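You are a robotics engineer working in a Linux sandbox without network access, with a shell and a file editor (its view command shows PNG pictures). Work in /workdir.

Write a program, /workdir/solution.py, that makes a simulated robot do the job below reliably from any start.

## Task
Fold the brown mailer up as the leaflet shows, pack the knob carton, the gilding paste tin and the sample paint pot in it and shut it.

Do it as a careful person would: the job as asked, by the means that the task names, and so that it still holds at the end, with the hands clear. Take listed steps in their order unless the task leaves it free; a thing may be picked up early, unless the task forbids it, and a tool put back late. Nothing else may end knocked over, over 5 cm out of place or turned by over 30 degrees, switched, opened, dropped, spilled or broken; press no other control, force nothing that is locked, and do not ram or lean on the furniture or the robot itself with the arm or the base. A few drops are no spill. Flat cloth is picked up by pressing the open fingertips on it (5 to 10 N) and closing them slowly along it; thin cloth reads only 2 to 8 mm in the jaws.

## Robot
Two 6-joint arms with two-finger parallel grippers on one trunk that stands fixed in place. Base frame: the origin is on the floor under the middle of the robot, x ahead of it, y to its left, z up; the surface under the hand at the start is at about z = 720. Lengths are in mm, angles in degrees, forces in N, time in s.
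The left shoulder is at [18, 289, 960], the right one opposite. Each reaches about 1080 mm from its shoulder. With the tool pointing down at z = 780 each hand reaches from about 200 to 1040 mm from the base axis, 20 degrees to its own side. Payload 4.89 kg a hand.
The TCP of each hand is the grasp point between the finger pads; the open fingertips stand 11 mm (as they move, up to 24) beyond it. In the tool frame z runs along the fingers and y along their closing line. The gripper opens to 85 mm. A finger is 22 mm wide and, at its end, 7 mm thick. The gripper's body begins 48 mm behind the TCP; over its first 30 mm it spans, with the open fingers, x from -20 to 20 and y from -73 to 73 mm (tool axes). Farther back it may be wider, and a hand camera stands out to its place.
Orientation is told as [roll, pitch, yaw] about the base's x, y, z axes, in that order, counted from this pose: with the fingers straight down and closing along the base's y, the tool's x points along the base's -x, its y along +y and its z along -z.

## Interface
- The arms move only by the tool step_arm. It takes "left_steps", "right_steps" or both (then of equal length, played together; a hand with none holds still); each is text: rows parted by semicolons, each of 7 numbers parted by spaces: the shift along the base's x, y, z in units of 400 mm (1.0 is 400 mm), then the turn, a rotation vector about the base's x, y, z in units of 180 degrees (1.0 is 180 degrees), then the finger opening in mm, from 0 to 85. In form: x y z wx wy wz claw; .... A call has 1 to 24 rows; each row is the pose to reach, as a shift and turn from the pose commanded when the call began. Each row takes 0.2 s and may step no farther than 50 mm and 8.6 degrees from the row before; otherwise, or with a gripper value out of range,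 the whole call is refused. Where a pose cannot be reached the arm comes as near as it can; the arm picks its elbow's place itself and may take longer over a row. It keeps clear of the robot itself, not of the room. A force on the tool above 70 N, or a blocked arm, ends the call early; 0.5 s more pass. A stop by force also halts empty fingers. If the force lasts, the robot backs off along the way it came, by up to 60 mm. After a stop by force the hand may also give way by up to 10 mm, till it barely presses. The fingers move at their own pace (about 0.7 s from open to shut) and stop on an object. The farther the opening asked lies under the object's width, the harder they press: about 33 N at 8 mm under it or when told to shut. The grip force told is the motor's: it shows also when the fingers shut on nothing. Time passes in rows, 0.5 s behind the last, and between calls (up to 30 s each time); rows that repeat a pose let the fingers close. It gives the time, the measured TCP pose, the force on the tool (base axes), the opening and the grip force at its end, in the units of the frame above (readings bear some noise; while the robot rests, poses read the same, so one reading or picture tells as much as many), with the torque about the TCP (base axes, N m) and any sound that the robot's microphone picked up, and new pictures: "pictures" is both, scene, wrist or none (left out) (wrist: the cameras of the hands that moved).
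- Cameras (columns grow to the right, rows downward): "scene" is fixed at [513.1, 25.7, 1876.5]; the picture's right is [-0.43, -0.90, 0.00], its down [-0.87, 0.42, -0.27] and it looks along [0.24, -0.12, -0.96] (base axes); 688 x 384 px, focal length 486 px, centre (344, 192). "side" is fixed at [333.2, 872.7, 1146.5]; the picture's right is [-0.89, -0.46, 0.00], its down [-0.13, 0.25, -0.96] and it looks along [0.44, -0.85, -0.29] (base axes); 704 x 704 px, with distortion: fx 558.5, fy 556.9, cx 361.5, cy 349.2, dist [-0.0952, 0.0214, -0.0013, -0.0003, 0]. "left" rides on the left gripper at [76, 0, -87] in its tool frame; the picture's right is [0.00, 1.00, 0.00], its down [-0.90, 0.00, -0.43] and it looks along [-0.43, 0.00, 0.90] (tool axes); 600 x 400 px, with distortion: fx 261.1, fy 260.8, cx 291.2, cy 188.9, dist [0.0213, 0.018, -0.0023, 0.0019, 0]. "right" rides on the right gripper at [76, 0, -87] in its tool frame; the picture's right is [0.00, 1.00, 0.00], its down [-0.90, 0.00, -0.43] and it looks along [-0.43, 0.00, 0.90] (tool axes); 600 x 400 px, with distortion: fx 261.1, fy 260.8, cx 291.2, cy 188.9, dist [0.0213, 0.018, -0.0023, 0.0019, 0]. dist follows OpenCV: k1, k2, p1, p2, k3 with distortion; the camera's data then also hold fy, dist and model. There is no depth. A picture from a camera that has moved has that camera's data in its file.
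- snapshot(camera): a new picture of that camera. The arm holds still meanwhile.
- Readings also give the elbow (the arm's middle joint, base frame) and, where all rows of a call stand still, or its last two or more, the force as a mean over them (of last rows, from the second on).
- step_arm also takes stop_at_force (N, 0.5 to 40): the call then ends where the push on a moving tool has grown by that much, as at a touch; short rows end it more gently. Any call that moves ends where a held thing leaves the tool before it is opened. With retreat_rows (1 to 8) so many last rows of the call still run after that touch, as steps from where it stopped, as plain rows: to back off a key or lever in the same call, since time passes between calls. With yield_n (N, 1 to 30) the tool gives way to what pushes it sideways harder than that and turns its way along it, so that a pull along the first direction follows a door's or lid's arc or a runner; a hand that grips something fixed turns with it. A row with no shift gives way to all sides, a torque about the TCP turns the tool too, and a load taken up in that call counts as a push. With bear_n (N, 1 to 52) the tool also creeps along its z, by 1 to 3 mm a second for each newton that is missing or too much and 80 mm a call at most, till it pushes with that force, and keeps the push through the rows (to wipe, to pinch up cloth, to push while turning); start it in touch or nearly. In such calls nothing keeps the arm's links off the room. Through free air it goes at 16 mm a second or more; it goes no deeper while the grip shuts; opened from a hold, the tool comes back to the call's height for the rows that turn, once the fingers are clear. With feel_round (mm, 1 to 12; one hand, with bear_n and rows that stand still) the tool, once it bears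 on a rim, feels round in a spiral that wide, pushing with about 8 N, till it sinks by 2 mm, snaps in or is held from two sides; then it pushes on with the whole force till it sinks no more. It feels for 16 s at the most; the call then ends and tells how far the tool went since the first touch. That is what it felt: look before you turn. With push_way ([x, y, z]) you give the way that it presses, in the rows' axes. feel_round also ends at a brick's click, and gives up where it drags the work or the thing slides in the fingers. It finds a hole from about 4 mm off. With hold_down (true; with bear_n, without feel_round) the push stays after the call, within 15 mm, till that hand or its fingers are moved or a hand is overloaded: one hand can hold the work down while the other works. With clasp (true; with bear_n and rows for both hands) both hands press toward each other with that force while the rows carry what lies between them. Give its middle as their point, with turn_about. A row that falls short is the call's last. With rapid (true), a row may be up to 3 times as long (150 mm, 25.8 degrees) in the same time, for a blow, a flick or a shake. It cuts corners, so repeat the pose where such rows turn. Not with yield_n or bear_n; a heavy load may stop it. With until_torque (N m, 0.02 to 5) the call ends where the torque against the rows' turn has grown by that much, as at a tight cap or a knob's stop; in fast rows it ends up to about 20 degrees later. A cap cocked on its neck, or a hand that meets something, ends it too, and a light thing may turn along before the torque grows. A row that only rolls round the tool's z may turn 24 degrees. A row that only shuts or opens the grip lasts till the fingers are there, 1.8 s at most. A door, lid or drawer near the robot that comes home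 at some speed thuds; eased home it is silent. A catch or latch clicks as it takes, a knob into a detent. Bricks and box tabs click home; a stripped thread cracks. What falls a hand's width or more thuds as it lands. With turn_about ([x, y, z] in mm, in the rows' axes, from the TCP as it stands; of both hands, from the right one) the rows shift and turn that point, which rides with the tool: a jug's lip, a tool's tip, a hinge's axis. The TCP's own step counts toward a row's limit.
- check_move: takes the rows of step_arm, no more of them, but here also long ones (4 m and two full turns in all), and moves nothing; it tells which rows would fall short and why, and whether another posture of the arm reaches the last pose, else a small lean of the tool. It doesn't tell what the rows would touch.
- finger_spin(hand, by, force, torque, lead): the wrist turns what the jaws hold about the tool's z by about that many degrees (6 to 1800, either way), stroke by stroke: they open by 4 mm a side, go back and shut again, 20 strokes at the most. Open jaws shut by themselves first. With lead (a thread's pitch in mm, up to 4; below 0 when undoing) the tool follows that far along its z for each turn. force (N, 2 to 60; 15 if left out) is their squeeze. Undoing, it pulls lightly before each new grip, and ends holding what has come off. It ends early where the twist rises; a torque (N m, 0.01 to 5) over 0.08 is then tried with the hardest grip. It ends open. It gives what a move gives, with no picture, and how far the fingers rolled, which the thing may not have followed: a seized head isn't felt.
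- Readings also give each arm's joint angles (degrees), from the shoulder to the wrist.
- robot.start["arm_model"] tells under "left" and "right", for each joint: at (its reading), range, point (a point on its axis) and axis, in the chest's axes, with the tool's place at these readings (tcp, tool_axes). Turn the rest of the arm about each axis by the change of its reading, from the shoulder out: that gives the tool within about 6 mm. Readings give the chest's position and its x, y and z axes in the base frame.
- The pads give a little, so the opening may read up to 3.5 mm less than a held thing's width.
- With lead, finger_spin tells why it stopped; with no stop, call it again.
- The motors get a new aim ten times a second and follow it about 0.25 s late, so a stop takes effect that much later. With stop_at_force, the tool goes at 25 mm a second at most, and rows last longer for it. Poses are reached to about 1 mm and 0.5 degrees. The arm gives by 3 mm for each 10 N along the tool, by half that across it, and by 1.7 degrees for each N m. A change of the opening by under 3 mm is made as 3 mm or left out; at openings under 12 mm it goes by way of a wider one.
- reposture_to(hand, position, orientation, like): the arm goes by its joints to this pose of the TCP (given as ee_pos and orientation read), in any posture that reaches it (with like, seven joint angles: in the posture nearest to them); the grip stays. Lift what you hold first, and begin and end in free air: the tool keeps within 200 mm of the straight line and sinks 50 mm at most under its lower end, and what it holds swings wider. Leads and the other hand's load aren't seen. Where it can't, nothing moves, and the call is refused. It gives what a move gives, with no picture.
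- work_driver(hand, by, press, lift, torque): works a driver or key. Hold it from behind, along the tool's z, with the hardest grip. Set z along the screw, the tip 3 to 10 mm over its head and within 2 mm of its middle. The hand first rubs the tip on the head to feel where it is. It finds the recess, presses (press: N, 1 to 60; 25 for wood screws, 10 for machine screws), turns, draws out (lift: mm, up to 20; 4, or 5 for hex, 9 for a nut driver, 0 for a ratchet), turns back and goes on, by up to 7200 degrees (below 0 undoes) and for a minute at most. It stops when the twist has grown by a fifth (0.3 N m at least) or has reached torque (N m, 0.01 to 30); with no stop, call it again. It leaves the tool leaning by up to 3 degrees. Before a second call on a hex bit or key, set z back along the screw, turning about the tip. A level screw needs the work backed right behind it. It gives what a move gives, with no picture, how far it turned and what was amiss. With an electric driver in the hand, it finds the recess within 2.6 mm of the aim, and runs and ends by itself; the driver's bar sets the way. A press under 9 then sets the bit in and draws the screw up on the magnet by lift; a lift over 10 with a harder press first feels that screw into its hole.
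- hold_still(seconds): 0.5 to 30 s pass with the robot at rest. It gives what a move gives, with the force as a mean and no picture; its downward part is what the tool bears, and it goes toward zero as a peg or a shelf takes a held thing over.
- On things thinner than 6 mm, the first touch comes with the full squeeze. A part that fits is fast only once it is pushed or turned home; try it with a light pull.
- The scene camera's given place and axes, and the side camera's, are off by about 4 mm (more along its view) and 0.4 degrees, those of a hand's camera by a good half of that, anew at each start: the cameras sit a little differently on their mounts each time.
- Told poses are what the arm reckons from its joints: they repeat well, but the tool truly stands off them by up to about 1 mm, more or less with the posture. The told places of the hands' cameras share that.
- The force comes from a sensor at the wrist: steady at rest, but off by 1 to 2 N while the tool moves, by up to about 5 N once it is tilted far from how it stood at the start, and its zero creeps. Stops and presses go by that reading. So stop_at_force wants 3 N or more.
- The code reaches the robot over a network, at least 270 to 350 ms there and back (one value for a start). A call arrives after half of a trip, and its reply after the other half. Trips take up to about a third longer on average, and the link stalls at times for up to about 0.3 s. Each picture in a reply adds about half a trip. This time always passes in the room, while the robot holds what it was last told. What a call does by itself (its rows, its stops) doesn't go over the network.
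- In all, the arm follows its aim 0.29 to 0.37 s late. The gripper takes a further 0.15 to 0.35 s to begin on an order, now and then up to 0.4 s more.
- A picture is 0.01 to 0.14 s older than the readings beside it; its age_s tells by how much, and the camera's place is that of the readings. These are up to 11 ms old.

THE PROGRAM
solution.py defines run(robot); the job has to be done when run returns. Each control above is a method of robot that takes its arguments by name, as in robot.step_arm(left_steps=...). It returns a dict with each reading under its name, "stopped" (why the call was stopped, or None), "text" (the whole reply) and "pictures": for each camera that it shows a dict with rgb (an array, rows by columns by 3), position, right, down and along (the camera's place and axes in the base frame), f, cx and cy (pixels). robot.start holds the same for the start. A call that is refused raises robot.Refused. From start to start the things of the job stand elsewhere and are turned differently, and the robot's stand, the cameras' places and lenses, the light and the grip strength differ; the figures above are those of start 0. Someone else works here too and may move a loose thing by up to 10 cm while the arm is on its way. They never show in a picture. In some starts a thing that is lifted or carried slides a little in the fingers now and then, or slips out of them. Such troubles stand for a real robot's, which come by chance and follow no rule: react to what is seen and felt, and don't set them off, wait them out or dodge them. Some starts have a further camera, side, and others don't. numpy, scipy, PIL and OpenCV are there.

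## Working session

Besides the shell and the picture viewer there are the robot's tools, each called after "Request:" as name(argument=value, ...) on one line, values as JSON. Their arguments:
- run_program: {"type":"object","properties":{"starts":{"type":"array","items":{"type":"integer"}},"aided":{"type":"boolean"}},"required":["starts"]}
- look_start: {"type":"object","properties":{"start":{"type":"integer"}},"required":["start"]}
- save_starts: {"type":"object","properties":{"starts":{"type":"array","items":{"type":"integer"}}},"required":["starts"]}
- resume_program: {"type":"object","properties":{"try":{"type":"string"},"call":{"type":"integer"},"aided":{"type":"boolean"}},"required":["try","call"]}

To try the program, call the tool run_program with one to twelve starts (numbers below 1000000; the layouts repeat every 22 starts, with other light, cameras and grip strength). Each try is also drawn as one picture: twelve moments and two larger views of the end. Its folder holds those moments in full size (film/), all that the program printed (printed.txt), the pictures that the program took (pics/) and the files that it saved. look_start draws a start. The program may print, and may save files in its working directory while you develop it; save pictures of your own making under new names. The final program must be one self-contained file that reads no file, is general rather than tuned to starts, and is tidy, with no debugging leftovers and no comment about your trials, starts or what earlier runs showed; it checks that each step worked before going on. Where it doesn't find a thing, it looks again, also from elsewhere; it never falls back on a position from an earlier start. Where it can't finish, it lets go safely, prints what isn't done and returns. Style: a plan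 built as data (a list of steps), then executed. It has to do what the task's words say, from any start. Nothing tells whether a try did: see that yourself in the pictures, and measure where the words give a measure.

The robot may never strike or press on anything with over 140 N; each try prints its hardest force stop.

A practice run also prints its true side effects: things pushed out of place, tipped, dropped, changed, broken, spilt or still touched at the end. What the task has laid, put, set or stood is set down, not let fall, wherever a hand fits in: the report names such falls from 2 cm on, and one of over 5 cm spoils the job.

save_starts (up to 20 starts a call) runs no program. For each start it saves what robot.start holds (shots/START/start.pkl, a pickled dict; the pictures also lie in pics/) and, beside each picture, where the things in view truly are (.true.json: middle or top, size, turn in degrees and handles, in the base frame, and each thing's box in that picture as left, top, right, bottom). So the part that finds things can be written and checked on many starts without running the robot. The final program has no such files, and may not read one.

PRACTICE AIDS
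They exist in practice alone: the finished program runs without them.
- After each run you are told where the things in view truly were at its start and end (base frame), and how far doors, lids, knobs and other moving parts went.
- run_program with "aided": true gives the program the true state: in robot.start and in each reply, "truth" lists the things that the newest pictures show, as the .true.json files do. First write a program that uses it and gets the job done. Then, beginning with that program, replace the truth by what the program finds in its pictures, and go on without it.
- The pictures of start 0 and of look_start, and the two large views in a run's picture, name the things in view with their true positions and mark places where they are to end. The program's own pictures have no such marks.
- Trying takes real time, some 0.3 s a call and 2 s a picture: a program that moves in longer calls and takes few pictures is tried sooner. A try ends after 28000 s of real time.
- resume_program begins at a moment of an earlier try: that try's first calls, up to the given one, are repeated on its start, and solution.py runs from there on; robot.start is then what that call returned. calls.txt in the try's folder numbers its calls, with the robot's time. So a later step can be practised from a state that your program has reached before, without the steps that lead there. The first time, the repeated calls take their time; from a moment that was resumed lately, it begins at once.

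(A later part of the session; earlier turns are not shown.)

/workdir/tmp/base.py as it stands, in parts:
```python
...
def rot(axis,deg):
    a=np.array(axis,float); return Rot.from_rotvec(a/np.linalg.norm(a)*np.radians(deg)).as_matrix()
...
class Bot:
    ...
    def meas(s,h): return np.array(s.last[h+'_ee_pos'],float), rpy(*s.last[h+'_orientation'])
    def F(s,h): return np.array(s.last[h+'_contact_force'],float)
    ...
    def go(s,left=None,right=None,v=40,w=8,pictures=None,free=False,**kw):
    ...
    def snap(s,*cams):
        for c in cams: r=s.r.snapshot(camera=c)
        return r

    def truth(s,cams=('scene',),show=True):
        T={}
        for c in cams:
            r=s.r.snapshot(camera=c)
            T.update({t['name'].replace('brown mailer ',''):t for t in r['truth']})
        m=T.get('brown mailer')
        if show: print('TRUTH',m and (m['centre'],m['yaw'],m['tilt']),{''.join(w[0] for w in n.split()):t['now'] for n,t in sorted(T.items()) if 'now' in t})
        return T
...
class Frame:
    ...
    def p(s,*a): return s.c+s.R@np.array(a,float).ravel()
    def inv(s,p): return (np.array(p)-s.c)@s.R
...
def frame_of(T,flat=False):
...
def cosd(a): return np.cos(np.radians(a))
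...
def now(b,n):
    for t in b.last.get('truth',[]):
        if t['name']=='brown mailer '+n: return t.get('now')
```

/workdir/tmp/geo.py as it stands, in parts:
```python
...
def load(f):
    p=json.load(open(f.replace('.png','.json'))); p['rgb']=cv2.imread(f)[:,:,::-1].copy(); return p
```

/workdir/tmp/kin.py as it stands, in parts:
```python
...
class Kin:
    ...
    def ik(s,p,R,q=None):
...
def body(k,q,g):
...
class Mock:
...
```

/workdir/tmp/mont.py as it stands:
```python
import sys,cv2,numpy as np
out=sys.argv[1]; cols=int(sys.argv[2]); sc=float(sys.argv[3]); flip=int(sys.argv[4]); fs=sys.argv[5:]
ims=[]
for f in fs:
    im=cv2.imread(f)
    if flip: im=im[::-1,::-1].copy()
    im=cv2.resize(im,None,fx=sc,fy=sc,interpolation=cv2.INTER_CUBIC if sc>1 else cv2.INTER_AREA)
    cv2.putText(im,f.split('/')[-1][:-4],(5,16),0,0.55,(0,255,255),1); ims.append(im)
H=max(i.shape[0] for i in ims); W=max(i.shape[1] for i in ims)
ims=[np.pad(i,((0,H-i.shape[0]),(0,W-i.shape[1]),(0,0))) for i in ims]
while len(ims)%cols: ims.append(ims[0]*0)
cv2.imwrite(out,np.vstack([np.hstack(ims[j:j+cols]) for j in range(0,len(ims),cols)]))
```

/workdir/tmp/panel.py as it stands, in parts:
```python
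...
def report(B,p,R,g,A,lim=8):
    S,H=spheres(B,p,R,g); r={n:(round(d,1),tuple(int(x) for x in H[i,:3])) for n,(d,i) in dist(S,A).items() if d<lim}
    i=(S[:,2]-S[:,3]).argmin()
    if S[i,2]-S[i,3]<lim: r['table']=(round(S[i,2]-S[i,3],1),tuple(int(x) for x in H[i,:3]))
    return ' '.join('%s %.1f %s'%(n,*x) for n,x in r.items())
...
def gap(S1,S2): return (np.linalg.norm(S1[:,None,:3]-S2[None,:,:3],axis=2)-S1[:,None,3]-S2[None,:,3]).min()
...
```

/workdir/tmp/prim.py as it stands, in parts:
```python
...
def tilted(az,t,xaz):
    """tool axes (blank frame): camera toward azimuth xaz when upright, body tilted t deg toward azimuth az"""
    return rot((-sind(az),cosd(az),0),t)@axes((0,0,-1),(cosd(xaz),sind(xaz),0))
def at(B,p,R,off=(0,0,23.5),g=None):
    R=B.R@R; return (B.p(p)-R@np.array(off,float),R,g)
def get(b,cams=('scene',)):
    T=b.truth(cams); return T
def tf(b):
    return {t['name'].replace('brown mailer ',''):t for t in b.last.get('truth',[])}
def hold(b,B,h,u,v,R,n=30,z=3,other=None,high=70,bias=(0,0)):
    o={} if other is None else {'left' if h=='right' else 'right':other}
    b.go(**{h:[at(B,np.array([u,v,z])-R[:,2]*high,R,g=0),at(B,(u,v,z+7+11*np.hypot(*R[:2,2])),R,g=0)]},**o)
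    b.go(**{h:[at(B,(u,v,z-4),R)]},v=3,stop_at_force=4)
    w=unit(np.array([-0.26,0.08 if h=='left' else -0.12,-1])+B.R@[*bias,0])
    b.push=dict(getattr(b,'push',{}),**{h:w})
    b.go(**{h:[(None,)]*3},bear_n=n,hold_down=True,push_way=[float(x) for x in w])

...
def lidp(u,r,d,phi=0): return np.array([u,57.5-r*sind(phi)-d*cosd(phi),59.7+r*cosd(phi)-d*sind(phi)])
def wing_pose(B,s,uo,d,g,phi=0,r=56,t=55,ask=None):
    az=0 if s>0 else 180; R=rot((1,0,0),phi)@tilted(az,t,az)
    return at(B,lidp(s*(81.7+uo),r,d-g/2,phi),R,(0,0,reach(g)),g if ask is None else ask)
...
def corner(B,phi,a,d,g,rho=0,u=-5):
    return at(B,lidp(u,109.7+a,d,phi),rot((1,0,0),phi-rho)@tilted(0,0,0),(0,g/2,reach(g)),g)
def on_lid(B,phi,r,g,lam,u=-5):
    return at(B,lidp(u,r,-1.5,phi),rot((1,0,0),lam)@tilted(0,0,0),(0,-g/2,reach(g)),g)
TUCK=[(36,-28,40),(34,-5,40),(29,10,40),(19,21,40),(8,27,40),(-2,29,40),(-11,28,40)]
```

View /workdir/runs/047_start0/film.png

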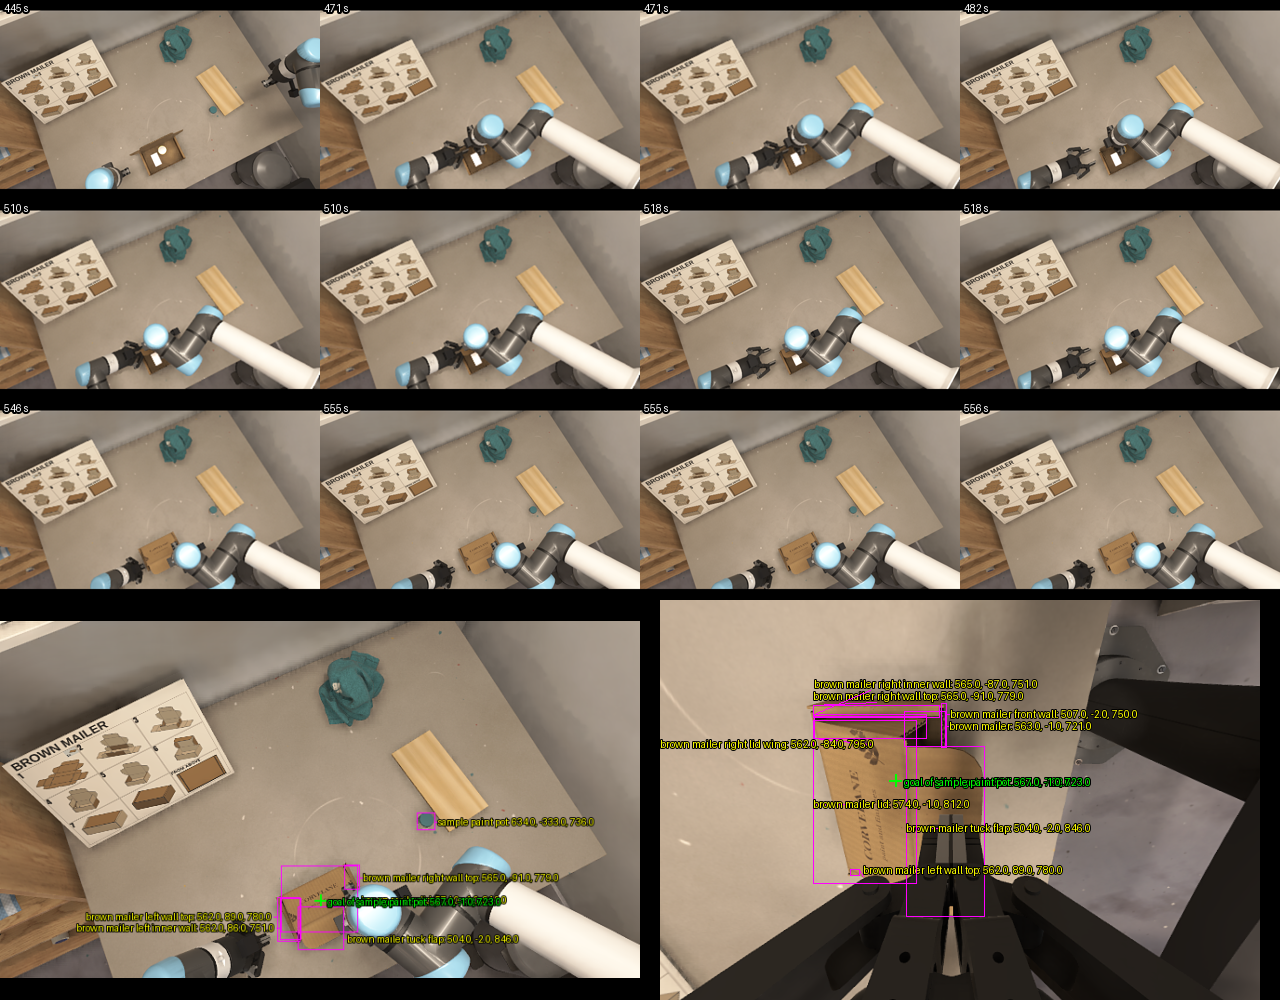

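```bash
cd /workdir; sed -n '219,232p' runs/047_start0/calls.txt | tr '\n' ';'; cp tmp/p8.py tmp/p8a.py; cat > tmp/p9.py <<'E'
def show(b,B,h,F0,tag):
    m=tf(b).get('brown mailer',{})
    print(tag,np.round((b.F(h)-F0)@B.R),b.last[h+'_gripper_width'],*[now(b,n) for n in('left lid wing','right lid wing','lid','tuck flap')],m.get('centre',[0,0])[:2],m.get('yaw'),b.last.get('heard') or '')
def run(robot):
    b=Bot(robot); b.grip={'left':0,'right':40}
    B=Frame((546,1),-89); F0=b.F('right')
    b.go(right=[corner(B,0,*TUCK[0])]); b.snap('right','left')
    for w in [(35,-15,40)]+TUCK[1:5]:
        b.go(right=[corner(B,0,*w)]+[(None,)],v=5); b.snap('right','left'); show(b,B,'right',F0,w)
E
cat tmp/base.py tmp/prim.py tmp/p9.py > solution.py
```

```text
219 486.6 s step_arm;220 488.4 s step_arm;221 491.6 s step_arm;222 493.9 s step_arm;223 496.3 s step_arm;224 498.8 s step_arm;225 500.8 s step_arm;226 504.5 s step_arm;227 506.8 s step_arm;228 509.6 s step_arm;229 511.6 s step_arm;230 513.3 s step_arm;231 515.2 s step_arm;232 517.3 s step_arm;
```

Request:
resume_program(try="047_start0", call=226, aided=true)

```text
start 0: the program ran to its end; ended at 523 s after 18 calls; force stops 0; side effects: order box lid is still touched; order box left dust is still touched; order box flap is still touched; order paint was dropped, not set down; sample paint pot was let fall 6 cm into its place; picture: runs/048_start0/film.png
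truly, at the start (base frame, mm): brown mailer middle [739.0, -103.0, 721.0], turned -107.0 degrees; knob carton middle [803.0, -414.0, 743.0], turned 97.0 degrees; brown mailer inside top [743.0, -104.0, 723.0], turned -107.0 degrees; gilding paste tin middle [719.0, -425.0, 739.0], turned 97.0 degrees; sample paint pot middle [635.0, -436.0, 745.0], turned 97.0 degrees; brown mailer left front ear middle [693.0, 32.0, 721.0], turned to -0.0 degrees (shut 90.0, open 0.0); brown mailer left wall top middle [785.0, 45.0, 721.0], turned to 0.0 degrees (shut 90.0, open 0.0); brown mailer left inner wall middle [795.0, 75.0, 721.0], turned to 0.0 degrees (shut 90.0, open 0.0); brown mailer left outer wall middle [776.0, 14.0, 721.0], turned to -0.0 degrees (shut 90.0, open 0.0); brown mailer front wall middle [658.0, -78.0, 721.0], turned to 0.0 degrees (shut 90.0, open 0.0); brown mailer right inner wall middle [683.0, -281.0, 721.0], turned to 0.0 degrees (shut 90.0, open 0.0); brown mailer left back ear middle [854.0, -19.0, 721.0], turned to 0.0 degrees (shut 90.0, open 0.0); order board middle [719.0, -425.0, 724.0], turned 97.0 degrees; brown mailer right wall top middle [692.0, -251.0, 721.0], turned to 0.0 degrees (shut 90.0, open 0.0); brown mailer right front ear middle [624.0, -187.0, 721.0], turned to -0.0 degrees (shut 90.0, open 0.0); brown mailer right outer wall middle [702.0, -220.0, 721.0], turned to -0.0 degrees (shut 90.0, open 0.0)
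truly, at the end (base frame, mm): brown mailer middle [547.0, 0.0, 722.0], turned -88.0 degrees; knob carton middle [541.0, 34.0, 737.0], turned 92.0 degrees; gilding paste tin middle [571.0, -11.0, 734.0], turned 100.0 degrees; sample paint pot middle [634.0, -333.0, 736.0], turned -118.0 degrees; brown mailer left lid wing middle [599.0, 62.0, 835.0], turned to 172.0 degrees (shut 90.0, open 0.0); brown mailer tuck flap middle [585.0, 1.0, 908.0], turned to 40.1 degrees (shut 90.0, open 0.0); brown mailer lid middle [603.0, 2.0, 834.0], turned to 1.3 degrees (shut 90.0, open 0.0); brown mailer left wall top middle [545.0, 90.0, 780.0], turned to 90.3 degrees (shut 90.0, open 0.0); brown mailer left inner wall middle [545.0, 86.0, 751.0], turned to 89.0 degrees (shut 90.0, open 0.0); brown mailer left outer wall middle [545.0, 94.0, 751.0], turned to 89.5 degrees (shut 90.0, open 0.0); brown mailer back wall middle [604.0, 2.0, 751.0], turned to 89.9 degrees (shut 90.0, open 0.0); brown mailer right lid wing middle [584.0, -82.0, 835.0], turned to 87.2 degrees (shut 90.0, open 0.0); brown mailer front wall middle [491.0, -2.0, 751.0], turned to 89.4 degrees (shut 90.0, open 0.0); brown mailer right wall top middle [550.0, -90.0, 779.0], turned to 93.3 degrees (shut 90.0, open 0.0); brown mailer right inner wall middle [550.0, -86.0, 751.0], turned to 86.0 degrees (shut 90.0, open 0.0); brown mailer right outer wall middle [550.0, -93.0, 751.0], turned to 89.5 degrees (shut 90.0, open 0.0)
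truly, parts that move: brown mailer left front ear turns from 90 (shut) to 0 (open) degrees: -0 at the start, -0 to -0 on the way, -0 at the end; brown mailer left wall top turns from 90 (shut) to 0 (open) degrees: 0 at the start, 0 to 90.3 on the way, 90.3 at the end; brown mailer left inner wall turns from 90 (shut) to 0 (open) degrees: 0 at the start, 0 to 89 on the way, 89 at the end; brown mailer left outer wall turns from 90 (shut) to 0 (open) degrees: -0 at the start, -0 to 89.5 on the way, 89.5 at the end; brown mailer front wall turns from 90 (shut) to 0 (open) degrees: 0 at the start, 0 to 89.4 on the way, 89.4 at the end; brown mailer right inner wall turns from 90 (shut) to 0 (open) degrees: 0 at the start, 0 to 86 on the way, 86 at the end; brown mailer left back ear turns from 90 (shut) to 0 (open) degrees: 0 at the start, 0 to 0 on the way, 0 at the end; brown mailer right wall top turns from 90 (shut) to 0 (open) degrees: 0 at the start, 0 to 93.3 on the way, 93.3 at the end
(35, -15, 40) [ 0.  1. -0.] 39.6 172.0 87.2 -0.4 1.0 [547.0, 0.0] -88.0 
(34, -5, 40) [-0.  2.  1.] 39.3 172.0 87.2 0.7 9.1 [547.0, 0.0] -88.0 
(29, 10, 40) [0. 3. 3.] 40.8 172.0 87.2 1.3 17.4 [547.0, 0.0] -88.0 
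(19, 21, 40) [0. 3. 6.] 42.0 172.0 87.2 1.3 29.9 [547.0, 0.0] -88.0 
(8, 27, 40) [0. 1. 5.] 42.8 172.0 87.2 1.3 40.0 [547.0, 0.0] -88.0
```

```bash
cd /workdir; ls runs/048_start0/pics/*.png | tr '\n' ' '; python tmp/mont.py tmp/m.png 3 0.75 0 $(ls runs/048_start0/pics/*right.png | tail -6) $(ls runs/048_start0/pics/*left.png | tail -3)
```

```text
runs/048_start0/pics/283_right.png runs/048_start0/pics/284_left.png runs/048_start0/pics/287_right.png runs/048_start0/pics/288_left.png runs/048_start0/pics/290_right.png runs/048_start0/pics/291_left.png runs/048_start0/pics/293_right.png runs/048_start0/pics/294_left.png runs/048_start0/pics/296_right.png runs/048_start0/pics/297_left.png runs/048_start0/pics/299_right.png runs/048_start0/pics/300_left.png 
```

View /workdir/tmp/m.png

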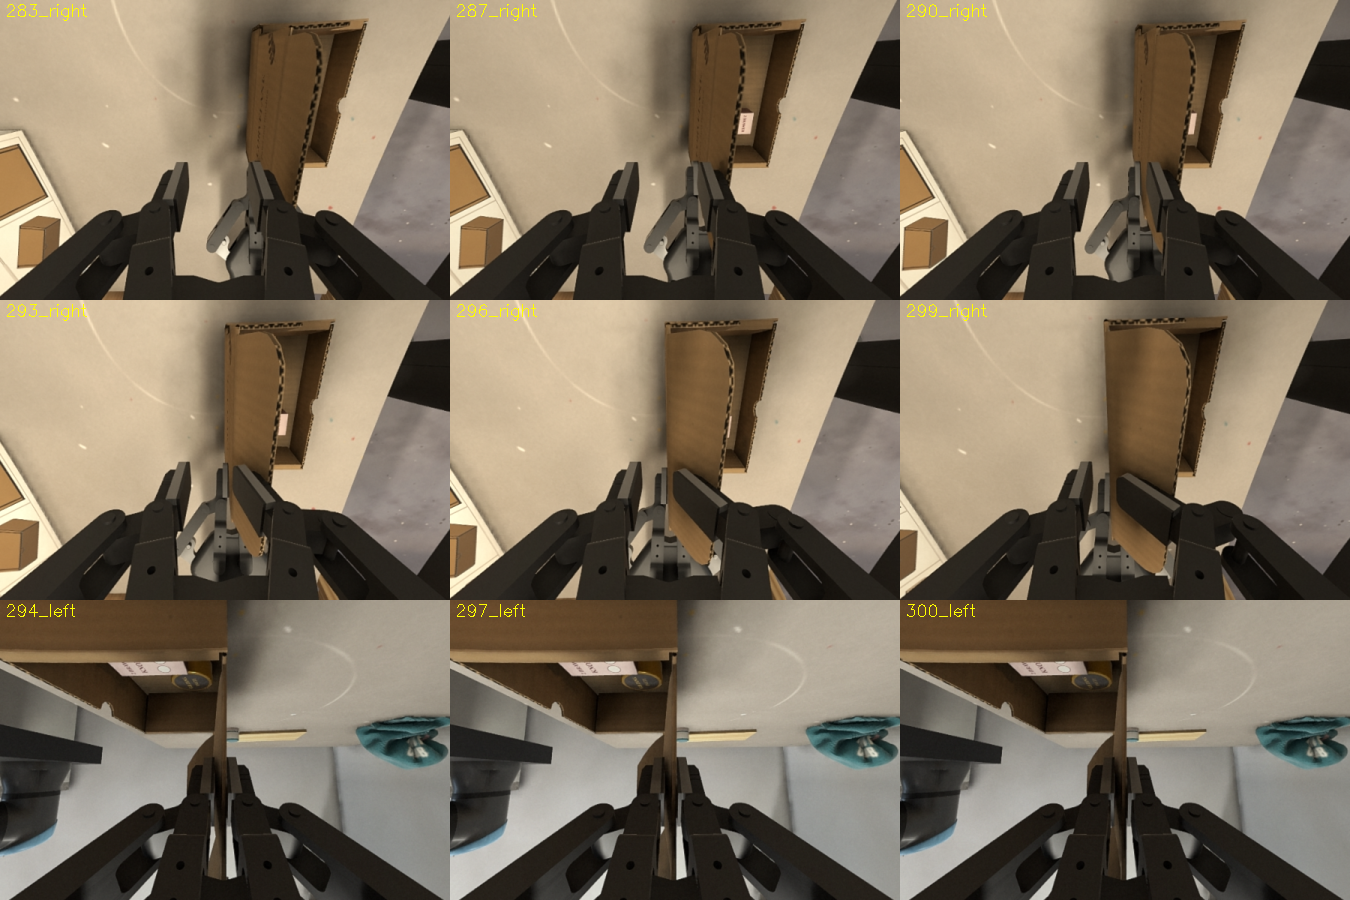

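```bash
cd /workdir; cat >> tmp/prim.py <<'E'
def tuck_tip(B,a,d,u=-5,lam=0): return at(B,lidp(u,109.7+a,d),rot((1,0,0),lam)@tilted(0,0,0),g=0)
def backstop(B,gap,z=25,u=-5):
    R=tilted(125,45,125+0); low=R@np.array([[x,y,0] for x in(-11,11) for y in(-7,7)]).T
    return at(B,(u,58+gap-low[1].min(),z),R,g=0)
E
cat > tmp/p9.py <<'E'
def show(b,B,h,F0,tag):
    m=tf(b).get('brown mailer',{})
    print(tag,np.round((b.F(h)-F0)@B.R),b.last[h+'_gripper_width'],*[now(b,n) for n in('left lid wing','right lid wing','lid','tuck flap')],m.get('centre',[0,0])[:2],m.get('yaw'),b.last.get('heard') or '')
def run(robot):
    b=Bot(robot); b.grip={'left':0,'right':40}
    B=Frame((546,1),-89); F0=b.F('right')
    b.go(right=[(None,None,0)])
    b.go(right=[tuck_tip(B,*w) for w in((36,-20),(36,-5),(31,10),(21,22),(10,29),(0,33),(-9,35),(-9,35))],v=10); show(b,B,'right',F0,'tuck')
    b.go(right=[tuck_tip(B,15,35),tuck_tip(B,50,25)],left=[wing_pose(B,-1,-33,15,30)]*4,v=15)
    b.go(left=[wing_pose(B,-1,-20,28,50),wing_pose(B,-1,40,28,50)],right=[(None,None,45)],v=15); show(b,B,'right',F0,'left off')
    b.go(left=[wing_pose(B,-1,60,-60,0),backstop(B,40,60),backstop(B,8)],free=True)
    B=frame_of(b.truth(('scene','right'),show=False))
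    b.go(left=[backstop(B,0.5)],right=[corner(B,0,30,30,45),corner(B,0,10,30,42),corner(B,0,-3,30,36),(None,)],v=10); show(b,B,'right',F0,'on')
    C=lambda phi,a=-11,d=28:corner(B,phi,a,d,(d+1.5)/cosd(phi/2)+1,phi/2)
    for P in (((10,-4,29),(20,-5,29),(30,-6,29)),((40,-8),(50,-10),(58,)),((62,),(65,)),((67,),(69,))):
        b.go(right=[C(*p) for p in P]+[(None,)],v=10); show(b,B,'right',F0,P[-1])
    b.snap('right')
    for w in ((72,82,44,20),(80,85,44,0),(86,85,44,-8),(89,92,20,-8),(90,100,0,0)):
        b.go(right=[on_lid(B,*w),(None,)],v=10); show(b,B,'right',F0,w)
    b.go(right=[(b.cmd['right'][0]-[0,0,12],)],v=3,stop_at_force=20); show(b,B,'right',F0,'press'); print(B.inv(b.meas('right')[0]))
    b.go(right=[(b.cmd['right'][0]+[0,0,25],),(b.cmd['right'][0]+[0,-60,120],)],v=15); show(b,B,'right',F0,'up')
    b.go(left=[backstop(B,40,80)]); b.hold(5); b.snap('right','scene'); show(b,B,'right',F0,'end')
E
cat tmp/base.py tmp/prim.py tmp/p9.py > solution.py
cat > tmp/g4.py <<'E'
import sys; sys.path.insert(0,'tmp')
exec(open('tmp/base.py').read()+open('tmp/prim.py').read())
from panel import *
from kin import *
B=Frame((541,3),-90.2)
A={k:90 for k in 'fw bw rfe rbe lfe lbe row low rwt lwt riw liw'.split()}
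A.update(llw=97,rlw=97,tf=113)
H=backstop(B,0.5); m=Mock(0)
for P in (wing_pose(B,-1,40,28,50),wing_pose(B,-1,60,-60,0),backstop(B,40,60),H):
    q,e=m.k['left'].ik(*P[:2]); m.k['left'].q=q; print(q.round(),e,report(B,*P,A))
SL=body(m.k['left'],q,0)
for phi in (0,20,40,55,64,69):
    A['l']=phi; p=corner(B,phi,-11,28,29.5/cosd(phi/2),phi/2); q,e=m.k['right'].ik(*p[:2]); m.k['right'].q=q
    print(phi,q.round(),report(B,*H,A),round(gap(SL,body(m.k['right'],q,p[2]))))
for phi,r,g,lam,t in ((72,82,44,20,101),(80,85,44,0,96),(88,85,44,-8,90)):
    A.update(l=phi,tf=t); p=on_lid(B,phi,r,g,lam);q,e=m.k['right'].ik(*p[:2]); m.k['right'].q=q; print(phi,round(gap(SL,body(m.k['right'],q,p[2]))))
E
python tmp/g4.py
```

```text
[  -6.   30.  117.  138.   35. -100.] 0.03347959354679389 
[  -7.   35.  106.  130.   36. -103.] 0.012540658958469194 
[  13.   57.   59.   81.   59. -142.] 0.015393984623493987 
[  13.   55.   69.   90.   58. -142.] 0.03533305312396549 bw 2.3 (-7, -3, 21)
0 [ 28.  31.  87. 118.  90. -62.] bw 2.3 (-7, -3, 21) 30
20 [ 31.  26. 100. 134.  95. -59.] bw 2.3 (-7, -3, 21) 60
40 [ 35.  26. 110. 152. 101. -56.] bw 2.3 (-7, -3, 21) 84
55 [ 38.  28. 115. 166. 107. -55.] bw 2.3 (-7, -3, 21) 92
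64 [ 39.  31. 118. 175. 110. -55.] bw 2.3 (-7, -3, 21) 91
69 [ 40.  33. 119. 179. 111. -55.] bw 2.3 (-7, -3, 21) 90
72 92
80 77
88 65
```

Request:
resume_program(try="047_start0", call=226, aided=true)

```text
start 0: the program ran to its end; ended at 555 s after 24 calls; force stops 0; side effects: order paint was dropped, not set down; sample paint pot was let fall 6 cm into its place; picture: runs/049_start0/film.png
truly, at the start (base frame, mm): brown mailer middle [739.0, -103.0, 721.0], turned -107.0 degrees; knob carton middle [803.0, -414.0, 743.0], turned 97.0 degrees; brown mailer inside top [743.0, -104.0, 723.0], turned -107.0 degrees; gilding paste tin middle [719.0, -425.0, 739.0], turned 97.0 degrees; sample paint pot middle [635.0, -436.0, 745.0], turned 97.0 degrees; brown mailer left front ear middle [693.0, 32.0, 721.0], turned to -0.0 degrees (shut 90.0, open 0.0); brown mailer left wall top middle [785.0, 45.0, 721.0], turned to 0.0 degrees (shut 90.0, open 0.0); brown mailer left inner wall middle [795.0, 75.0, 721.0], turned to 0.0 degrees (shut 90.0, open 0.0); brown mailer left outer wall middle [776.0, 14.0, 721.0], turned to -0.0 degrees (shut 90.0, open 0.0); brown mailer front wall middle [658.0, -78.0, 721.0], turned to 0.0 degrees (shut 90.0, open 0.0); brown mailer right inner wall middle [683.0, -281.0, 721.0], turned to 0.0 degrees (shut 90.0, open 0.0); brown mailer left back ear middle [854.0, -19.0, 721.0], turned to 0.0 degrees (shut 90.0, open 0.0); order board middle [719.0, -425.0, 724.0], turned 97.0 degrees; brown mailer right wall top middle [692.0, -251.0, 721.0], turned to 0.0 degrees (shut 90.0, open 0.0); brown mailer right front ear middle [624.0, -187.0, 721.0], turned to -0.0 degrees (shut 90.0, open 0.0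); brown mailer right outer wall middle [702.0, -220.0, 721.0], turned to -0.0 degrees (shut 90.0, open 0.0)
truly, at the end (base frame, mm): brown mailer middle [549.0, -3.0, 721.0], turned -92.0 degrees; knob carton middle [546.0, 33.0, 737.0], turned 88.0 degrees; gilding paste tin middle [573.0, -16.0, 733.0], turned 95.0 degrees; sample paint pot middle [634.0, -333.0, 736.0], turned -118.0 degrees; brown mailer back wall middle [605.0, -5.0, 751.0], turned to 90.9 degrees (shut 90.0, open 0.0); brown mailer lid middle [549.0, -3.0, 777.0], turned to 91.5 degrees (shut 90.0, open 0.0); brown mailer right wall top middle [545.0, -93.0, 779.0], turned to 93.3 degrees (shut 90.0, open 0.0); brown mailer left wall top middle [552.0, 87.0, 780.0], turned to 90.3 degrees (shut 90.0, open 0.0); brown mailer left lid wing middle [552.0, 74.0, 756.0], turned to 103.2 degrees (shut 90.0, open 0.0); brown mailer left inner wall middle [552.0, 83.0, 751.0], turned to 89.0 degrees (shut 90.0, open 0.0); brown mailer right lid wing middle [546.0, -85.0, 756.0], turned to 88.9 degrees (shut 90.0, open 0.0); brown mailer left outer wall middle [553.0, 90.0, 751.0], turned to 89.5 degrees (shut 90.0, open 0.0); brown mailer right front ear middle [513.0, -92.0, 749.0], turned to 89.5 degrees (shut 90.0, open 0.0); brown mailer right inner wall middle [545.0, -89.0, 751.0], turned to 86.0 degrees (shut 90.0, open 0.0); brown mailer right outer wall middle [545.0, -96.0, 751.0], turned to 89.5 degrees (shut 90.0, open 0.0); brown mailer front wall middle [492.0, -1.0, 750.0], turned to 89.3 degrees (shut 90.0, open 0.0)
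truly, parts that move: brown mailer left front ear turns from 90 (shut) to 0 (open) degrees: -0 at the start, -0 to 89.5 on the way, 89.5 at the end; brown mailer left wall top turns from 90 (shut) to 0 (open) degrees: 0 at the start, 0 to 90.3 on the way, 90.3 at the end; brown mailer left inner wall turns from 90 (shut) to 0 (open) degrees: 0 at the start, 0 to 89 on the way, 89 at the end; brown mailer left outer wall turns from 90 (shut) to 0 (open) degrees: -0 at the start, -0 to 89.5 on the way, 89.5 at the end; brown mailer front wall turns from 90 (shut) to 0 (open) degrees: 0 at the start, 0 to 89.5 on the way, 89.3 at the end; brown mailer right inner wall turns from 90 (shut) to 0 (open) degrees: 0 at the start, 0 to 86 on the way, 86 at the end; brown mailer left back ear turns from 90 (shut) to 0 (open) degrees: 0 at the start, 0 to 0 on the way, 0 at the end; brown mailer right wall top turns from 90 (shut) to 0 (open) degrees: 0 at the start, 0 to 93.3 on the way, 93.3 at the end
tuck [-0.  2.  6.] 0.0 172.0 87.2 1.6 101.8 [546.0, 1.0] -89.0 
left off [-0. -0. -0.] 44.4 103.6 87.1 -0.3 51.9 [556.0, -3.0] -92.0 
frame [555.4  -3. ] -92.12
on [ 0. -1.  5.] 36.7 103.5 87.1 3.7 90.6 [555.0, -3.0] -92.0 
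(30, -6, 29) [-0. -1.  5.] 32.0 103.4 87.1 30.8 100.2 [556.0, -3.0] -92.0 
(58,) [ 2. -2.  3.] 35.5 103.3 88.0 56.8 105.6 [559.0, -3.0] -92.0 
(65,) [ 2. -3.  2.] 36.0 103.3 88.2 62.5 106.0 [559.0, -3.0] -92.0 
(69,) [ 4. -3.  4.] 36.7 103.3 88.3 66.3 105.6 [560.0, -3.0] -92.0 
(72, 82, 44, 20) [1. 1. 0.] 44.4 103.3 88.4 69.3 102.9 [557.0, -3.0] -92.0 
(80, 85, 44, 0) [-0.  0.  1.] 44.4 103.3 88.6 77.6 99.5 [554.0, -3.0] -92.0 
(86, 85, 44, -8) [-0. -1.  2.] 44.4 103.3 88.7 84.0 95.1 [553.0, -3.0] -92.0 
(89, 92, 20, -8) [-1.  0.  3.] 20.4 103.2 88.8 87.3 92.2 [549.0, -3.0] -92.0 
(90, 100, 0, 0) [ 1. -1.  0.] 0.0 103.2 88.9 88.9 90.7 [549.0, -3.0] -92.0 
press [ 4. -5. 20.] 0.0 103.2 88.9 91.5 88.0 [549.0, -3.0] -92.0 
[ -4.52299788 -42.69663324  80.2       ]
up [-0. -1. -0.] 0.0 103.2 88.9 91.5 88.0 [549.0, -3.0] -92.0 
end [-1. -1. -0.] 0.0 103.2 88.9 91.5 None [549.0, -3.0] -92.0
```

View /workdir/runs/049_start0/film.png

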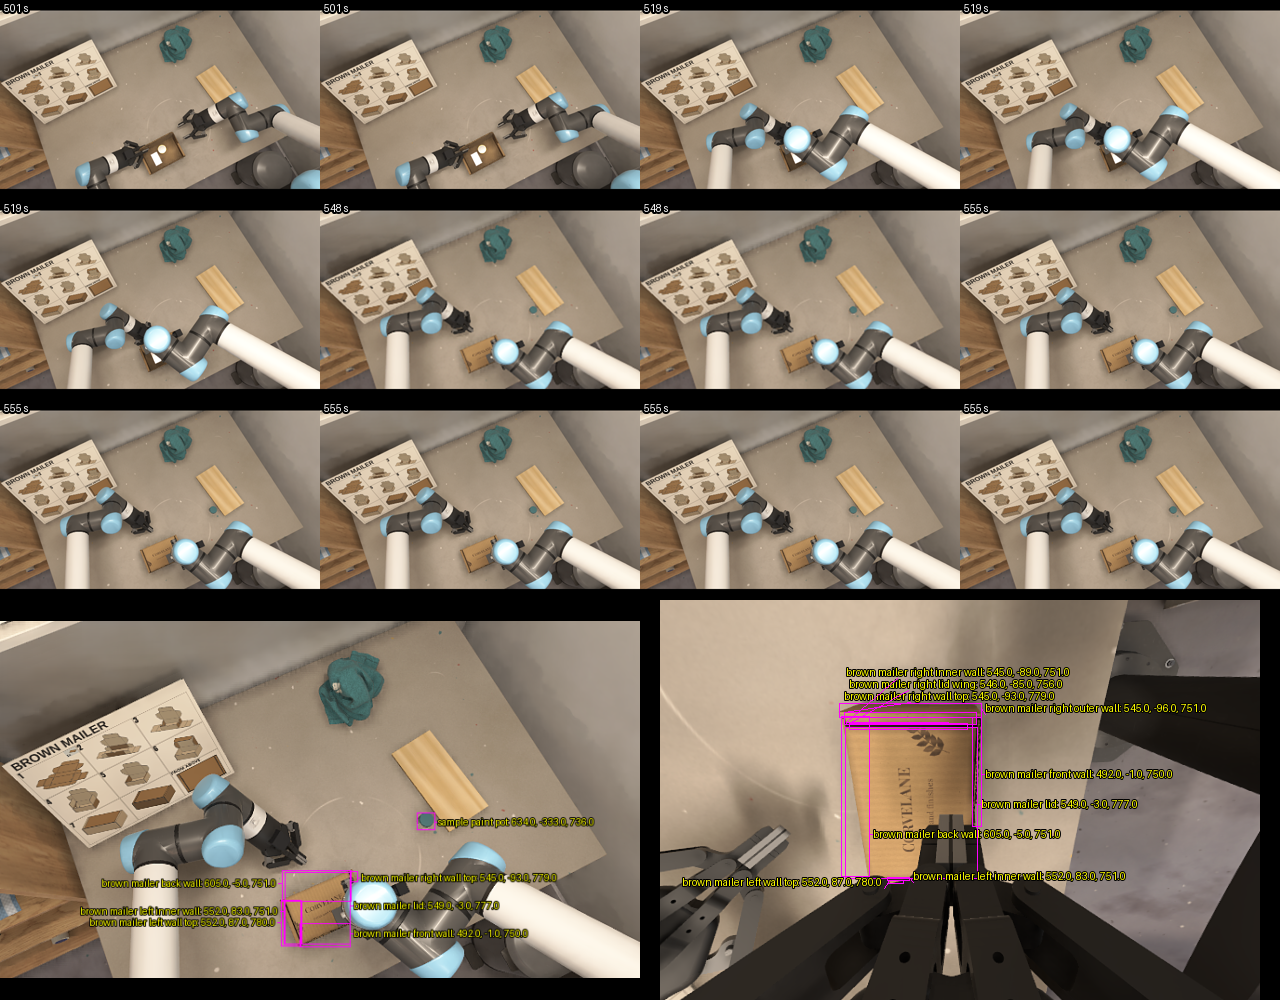

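```bash
cd /workdir; cat runs/049_start0/log.txt | cut -c1-170 | head -14; grep -i -n "click\|heard" runs/049_start0/printed.txt
```

```text
t506.4/15 r [648.7, 6.9, 946.8] [-0.3, -0.3, 89.8] err [ 0.1 -0.2 -0.1] F [-0.2, -0.2, -0.6] w 0.0 26.6  
t510.5/25 r [568.5, 6.3, 907.0] [-0.3, 0.2, 90.9] err [ 0.1 -0.1  3.1] F [1.5, 0.4, 5.5] w 0.0 26.6  
t512.5/31 l [602.7, 69.8, 848.7] [-0.9, -55.2, -88.1] err [ 0.4  0.2 -0.2] F [-1.3, -1.9, -1.6] w 29.9 0.7  
t512.5/31 r [578.2, 6.3, 962.9] [0.0, 0.3, 90.9] err [-0.2 -0.3  0. ] F [-0.3, 0.5, -0.5] w 0.0 26.1  
t514.7/35 l [598.4, 140.2, 846.8] [-0.9, -55.2, -88.1] err [ 0.3 -0.2 -0.6] F [-0.6, -2.6, -2.3] w 50.0 0.0  
t514.7/35 r [578.0, 6.3, 963.2] [0.0, 0.3, 90.9] err [-0.4 -0.3  0.3] F [-0.4, 0.4, -0.3] w 44.4 0.0  
t518.8/40 l [636.3, 16.9, 761.6] [-0.5, -45.3, -143.4] err [ 0.6 -0.2 -0. ] F [1.6, -2.4, 0.1] w 0.0 19.6  
t522.8/50 l [638.6, 8.8, 760.8] [-0.5, -45.3, -146.5] err [ 0.2  0.3 -0.8] F [1.2, -2.8, -0.6] w 0.0 19.7  
t522.8/50 r [600.7, 0.2, 910.7] [0.3, 0.2, 88.0] err [-0.4 -0.1  1.9] F [-1.2, 0.1, 4.3] w 36.7 0.7  
t525.9/57 r [544.6, 2.3, 882.9] [-14.9, 0.0, 87.9] err [-1.4 -0.1  1.6] F [-1.3, 0.4, 4.7] w 32.0 0.0  
t528.3/65 r [516.8, 3.1, 837.1] [-28.7, 0.1, 87.9] err [-2.  -0.3  0.7] F [-2.5, -1.4, 3.0] w 35.5 0.7  
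t529.9/71 r [513.2, 3.0, 825.7] [-32.2, 0.0, 87.9] err [-1.8 -0.5  1.1] F [-2.9, -1.7, 2.2] w 36.0 1.9  
t531.6/76 r [511.5, 3.3, 819.2] [-34.3, 0.1, 87.9] err [-1.9 -0.3  1.4] F [-3.1, -3.3, 3.8] w 36.7 3.3  
t533.8/83 r [507.1, 3.6, 819.4] [-20.0, 0.1, 87.9] err [-0.5 -0.2  0.2] F [1.3, -1.3, 0.0] w 44.4 1.1  
```

```bash
cd /workdir; ls shots/3 shots/3/pics; python tmp/mont.py tmp/m.png 5 0.5 0 $(for i in $(seq 0 21); do ls shots/$i/pics/*scene.png; done); python - <<'E'
import pickle
for i in range(22):
    s=pickle.load(open(f'shots/{i}/start.pkl','rb')); P=s['pictures']
    print(i,{k:(p['rgb'].shape[:2],round(p['f'])) for k,p in P.items()},[round(x) for x in P['scene']['position']],s['chest position'] if 'chest position' in s else '')
print(s.keys(),P['left'].keys())
E
```

```text
shots/3:
pics
start.pkl

shots/3/pics:
000_left.json
000_left.png
000_left.true.json
000_right.json
000_right.png
000_right.true.json
000_scene.json
000_scene.png
000_scene.true.json
000_side.json
000_side.png
000_side.true.json
0 {'scene': ((384, 688), 486), 'right': ((400, 600), 261), 'left': ((400, 600), 261), 'side': ((704, 704), 558)} [513, 26, 1876] [0.1, 0.0, 960.1]
1 {'scene': ((384, 688), 517), 'right': ((400, 600), 261), 'left': ((400, 600), 261), 'side': ((704, 704), 526)} [418, -196, 1845] [0.1, 0.1, 959.9]
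2 {'scene': ((384, 688), 528), 'right': ((400, 600), 261), 'left': ((400, 600), 261), 'side': ((704, 704), 517)} [303, -304, 2151] [0.1, 0.2, 960.0]
3 {'scene': ((384, 688), 482), 'right': ((400, 600), 261), 'left': ((400, 600), 261), 'side': ((704, 704), 627)} [491, 76, 1851] [-0.0, -0.1, 960.0]
4 {'scene': ((384, 688), 300), 'right': ((400, 600), 261), 'left': ((400, 600), 261), 'side': ((704, 704), 507)} [755, 21, 1887] [0.2, -0.0, 959.9]
5 {'scene': ((384, 688), 503), 'right': ((400, 600), 261), 'left': ((400, 600), 261), 'side': ((704, 704), 536)} [959, -28, 1860] [-0.2, -0.1, 960.0]
6 {'scene': ((384, 688), 408), 'right': ((400, 600), 261), 'left': ((400, 600), 261), 'side': ((704, 704), 517)} [486, -295, 1814] [0.1, 0.1, 960.1]
7 {'scene': ((384, 688), 504), 'right': ((400, 600), 261), 'left': ((400, 600), 261), 'side': ((704, 704), 669)} [360, -204, 1819] [0.1, 0.1, 959.9]
8 {'scene': ((384, 688), 506), 'right': ((400, 600), 261), 'left': ((400, 600), 261), 'side': ((704, 704), 691)} [416, -220, 1813] [0.1, 0.1, 960.1]
9 {'scene': ((384, 688), 427), 'right': ((400, 600), 261), 'left': ((400, 600), 261), 'side': ((704, 704), 538)} [361, -172, 1831] [-0.1, -0.0, 960.1]
10 {'scene': ((384, 688), 528), 'right': ((400, 600), 261), 'left': ((400, 600), 261), 'side': ((704, 704), 759)} [314, -60, 1820] [-0.0, 0.0, 960.1]
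11 {'scene': ((384, 688), 284), 'right': ((400, 600), 261), 'left': ((400, 600), 261), 'side': ((704, 704), 555)} [783, -115, 1911] [-0.0, -0.1, 960.0]
12 {'scene': ((384, 688), 499), 'right': ((400, 600), 261), 'left': ((400, 600), 261), 'side': ((704, 704), 498)} [728, -14, 1879] [0.1, -0.0, 959.8]
13 {'scene': ((384, 688), 455), 'right': ((400, 600), 261), 'left': ((400, 600), 261), 'side': ((704, 704), 520)} [370, -341, 1830] [-0.1, 0.1, 960.0]
14 {'scene': ((384, 688), 463), 'right': ((400, 600), 261), 'left': ((400, 600), 261), 'side': ((704, 704), 585)} [514, -121, 1861] [-0.1, 0.1, 960.0]
15 {'scene': ((384, 688), 387), 'right': ((400, 600), 261), 'left': ((400, 600), 261), 'side': ((704, 704), 673)} [847, -207, 1869] [0.1, -0.1, 959.9]
16 {'scene': ((384, 688), 419), 'right': ((400, 600), 261), 'left': ((400, 600), 261), 'side': ((704, 704), 864)} [896, -90, 1866] [-0.0, 0.0, 960.1]
17 {'scene': ((384, 688), 528), 'right': ((400, 600), 261), 'left': ((400, 600), 261), 'side': ((704, 704), 617)} [317, -253, 1839] [0.0, -0.1, 959.8]
18 {'scene': ((384, 688), 528), 'right': ((400, 600), 261), 'left': ((400, 600), 261), 'side': ((704, 704), 551)} [372, -275, 1794] [-0.2, 0.0, 960.2]
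19 {'scene': ((384, 688), 528), 'right': ((400, 600), 261), 'left': ((400, 600), 261), 'side': ((704, 704), 706)} [621, -137, 2257] [-0.1, -0.1, 959.8]
20 {'scene': ((384, 688), 494), 'right': ((400, 600), 261), 'left': ((400, 600), 261), 'side': ((704, 704), 532)} [300, -374, 2170] [0.0, 0.2, 960.1]
21 {'scene': ((384, 688), 493), 'right': ((400, 600), 261), 'left': ((400, 600), 261), 'side': ((704, 704), 548)} [491, 16, 1841] [0.1, 0.1, 960.1]
dict_keys(['stopped', 'text', 'time', 'left_ee_pos', 'left_orientation', 'left_contact_force', 'left_ft_torque', 'left_gripper_width', 'left_grasp_force', 'left_joint angles', 'left_elbow', 'right_ee_pos', 'right_orientation', 'right_contact_force', 'right_ft_torque', 'right_gripper_width', 'right_grasp_force', 'right_joint angles', 'right_elbow', 'chest position', 'chest axes', 'pictures', 'arm_model']) dict_keys(['position', 'right', 'down', 'along', 'f', 'cx', 'cy', 'fy', 'dist', 'model', 'age_s', 'rgb'])
```

View /workdir/tmp/m.png

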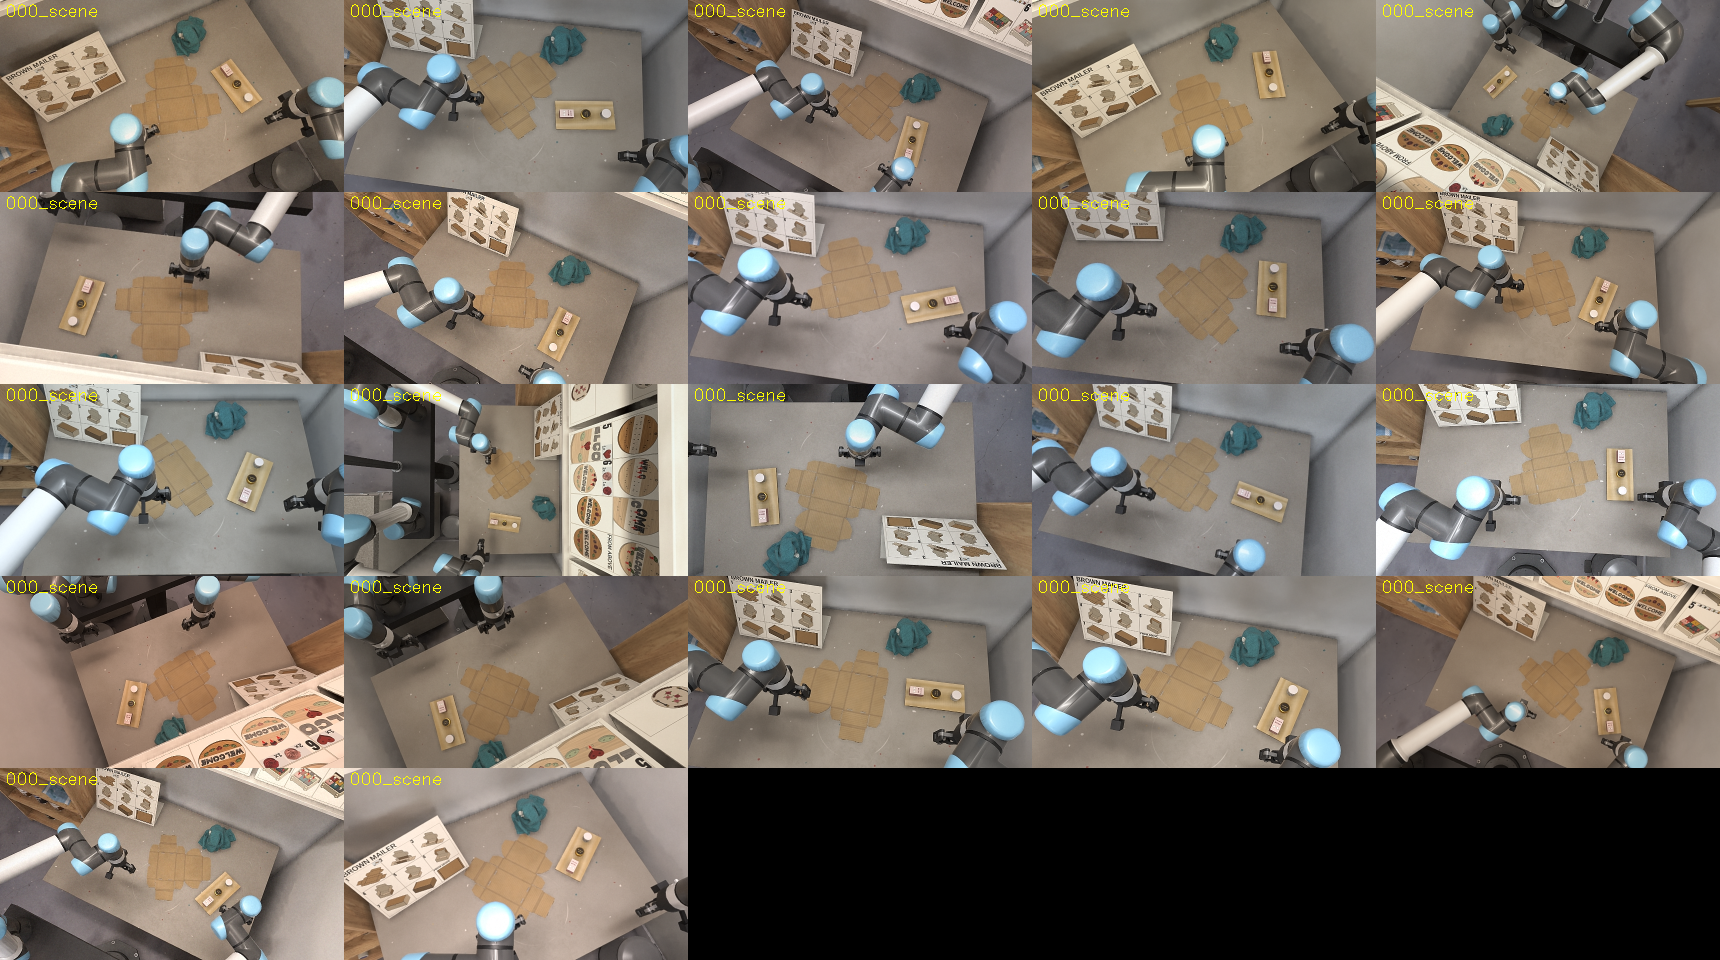

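```bash
cd /workdir; python - <<'E'
import json,glob
for i in range(22):
    T={}
    for f in glob.glob(f'shots/{i}/pics/*.true.json'):
        d=json.load(open(f)); d=d if isinstance(d,list) else d.get('things',d)
        for t in d: T[t['name']]=t
    if i==0:
        for n,t in T.items():
            if 'mailer ' not in n: print(t)
    print(i,' | '.join('%s %s %s'%(n[:7],[round(x) for x in t.get('centre',t.get('top'))[:2]],t.get('yaw')) for n,t in sorted(T.items()) if 'mailer ' not in n and n[:4] not in('knob','samp','gild')))
E
python tmp/mont.py tmp/m.png 3 0.8 0 shots/0/pics/000_side.png shots/5/pics/000_side.png shots/8/pics/000_side.png shots/0/pics/000_left.png shots/1/pics/000_left.png shots/3/pics/000_left.png
```

```text
{'name': 'brown mailer', 'centre': [739.0, -103.0, 721.0], 'size': [186.0, 113.0, 3.0], 'yaw': -107.0, 'tilt': 0, 'foot_top_z': [720.0, 723.0], 'box': [103, 131, 234, 227]}
{'name': 'knob carton', 'centre': [803.0, -414.0, 743.0], 'size': [34.0, 60.0, 28.0], 'yaw': 97.0, 'tilt': 0, 'foot_top_z': [729.0, 757.0], 'box': [-49, 206, -6, 251]}
{'name': 'gilding paste tin', 'centre': [719.0, -425.0, 739.0], 'size': [43.0, 43.0, 21.0], 'yaw': 97.0, 'tilt': 0, 'foot_top_z': [729.0, 750.0]}
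{'name': 'sample paint pot', 'centre': [635.0, -436.0, 745.0], 'size': [40.0, 40.0, 33.0], 'yaw': 97.0, 'tilt': 0, 'foot_top_z': [729.0, 762.0]}
{'name': 'order board', 'centre': [719.0, -425.0, 724.0], 'size': [130.0, 260.0, 9.0], 'yaw': 97.0, 'tilt': 0, 'foot_top_z': [720.0, 729.0], 'box': [-50, 126, 34, 248]}
0 brown m [739, -103] -107.0 | order b [719, -425] 97.0
1 brown m [780, -71] -138.0 | order b [732, -458] -173.0
2 brown m [743, -99] -105.0 | order b [707, -410] -82.0
3 brown m [692, -54] -98.0
4 brown m [711, -16] -94.0 | order b [712, -443] 73.0
5 brown m [692, -116] -83.0
6 brown m [714, -125] -65.0 | order b [715, -429] 89.0
7 brown m [750, -121] -68.0 | order b [728, -476] 19.0
8 brown m [703, -149] -129.0 | order b [804, -485] -90.0
9 brown m [771, -133] 23.0 | order b [715, -401] 70.0
10 brown m [795, -91] 33.0 | order b [748, -421] -117.0
11 brown m [791, -100] 37.0 | order b [731, -455] -100.0
12 brown m [672, -137] -103.0 | order b [706, -453] 95.0
13 brown m [748, -110] -109.0 | order b [739, -538] 171.0
14 brown m [703, -149] -75.0 | order b [740, -474] 92.0
15 brown m [709, -88] -81.0
16 brown m [752, -119] -140.0 | order b [775, -439] -100.0
17 brown m [704, -192] -4.0
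18 brown m [720, -116] -105.0 | order b [747, -541] -108.0
19 brown m [726, -104] -112.0 | order b [737, -454] -62.0
20 brown m [760, -118] -158.0 | order b [738, -471] -113.0
21 brown m [765, -80] -143.0
```

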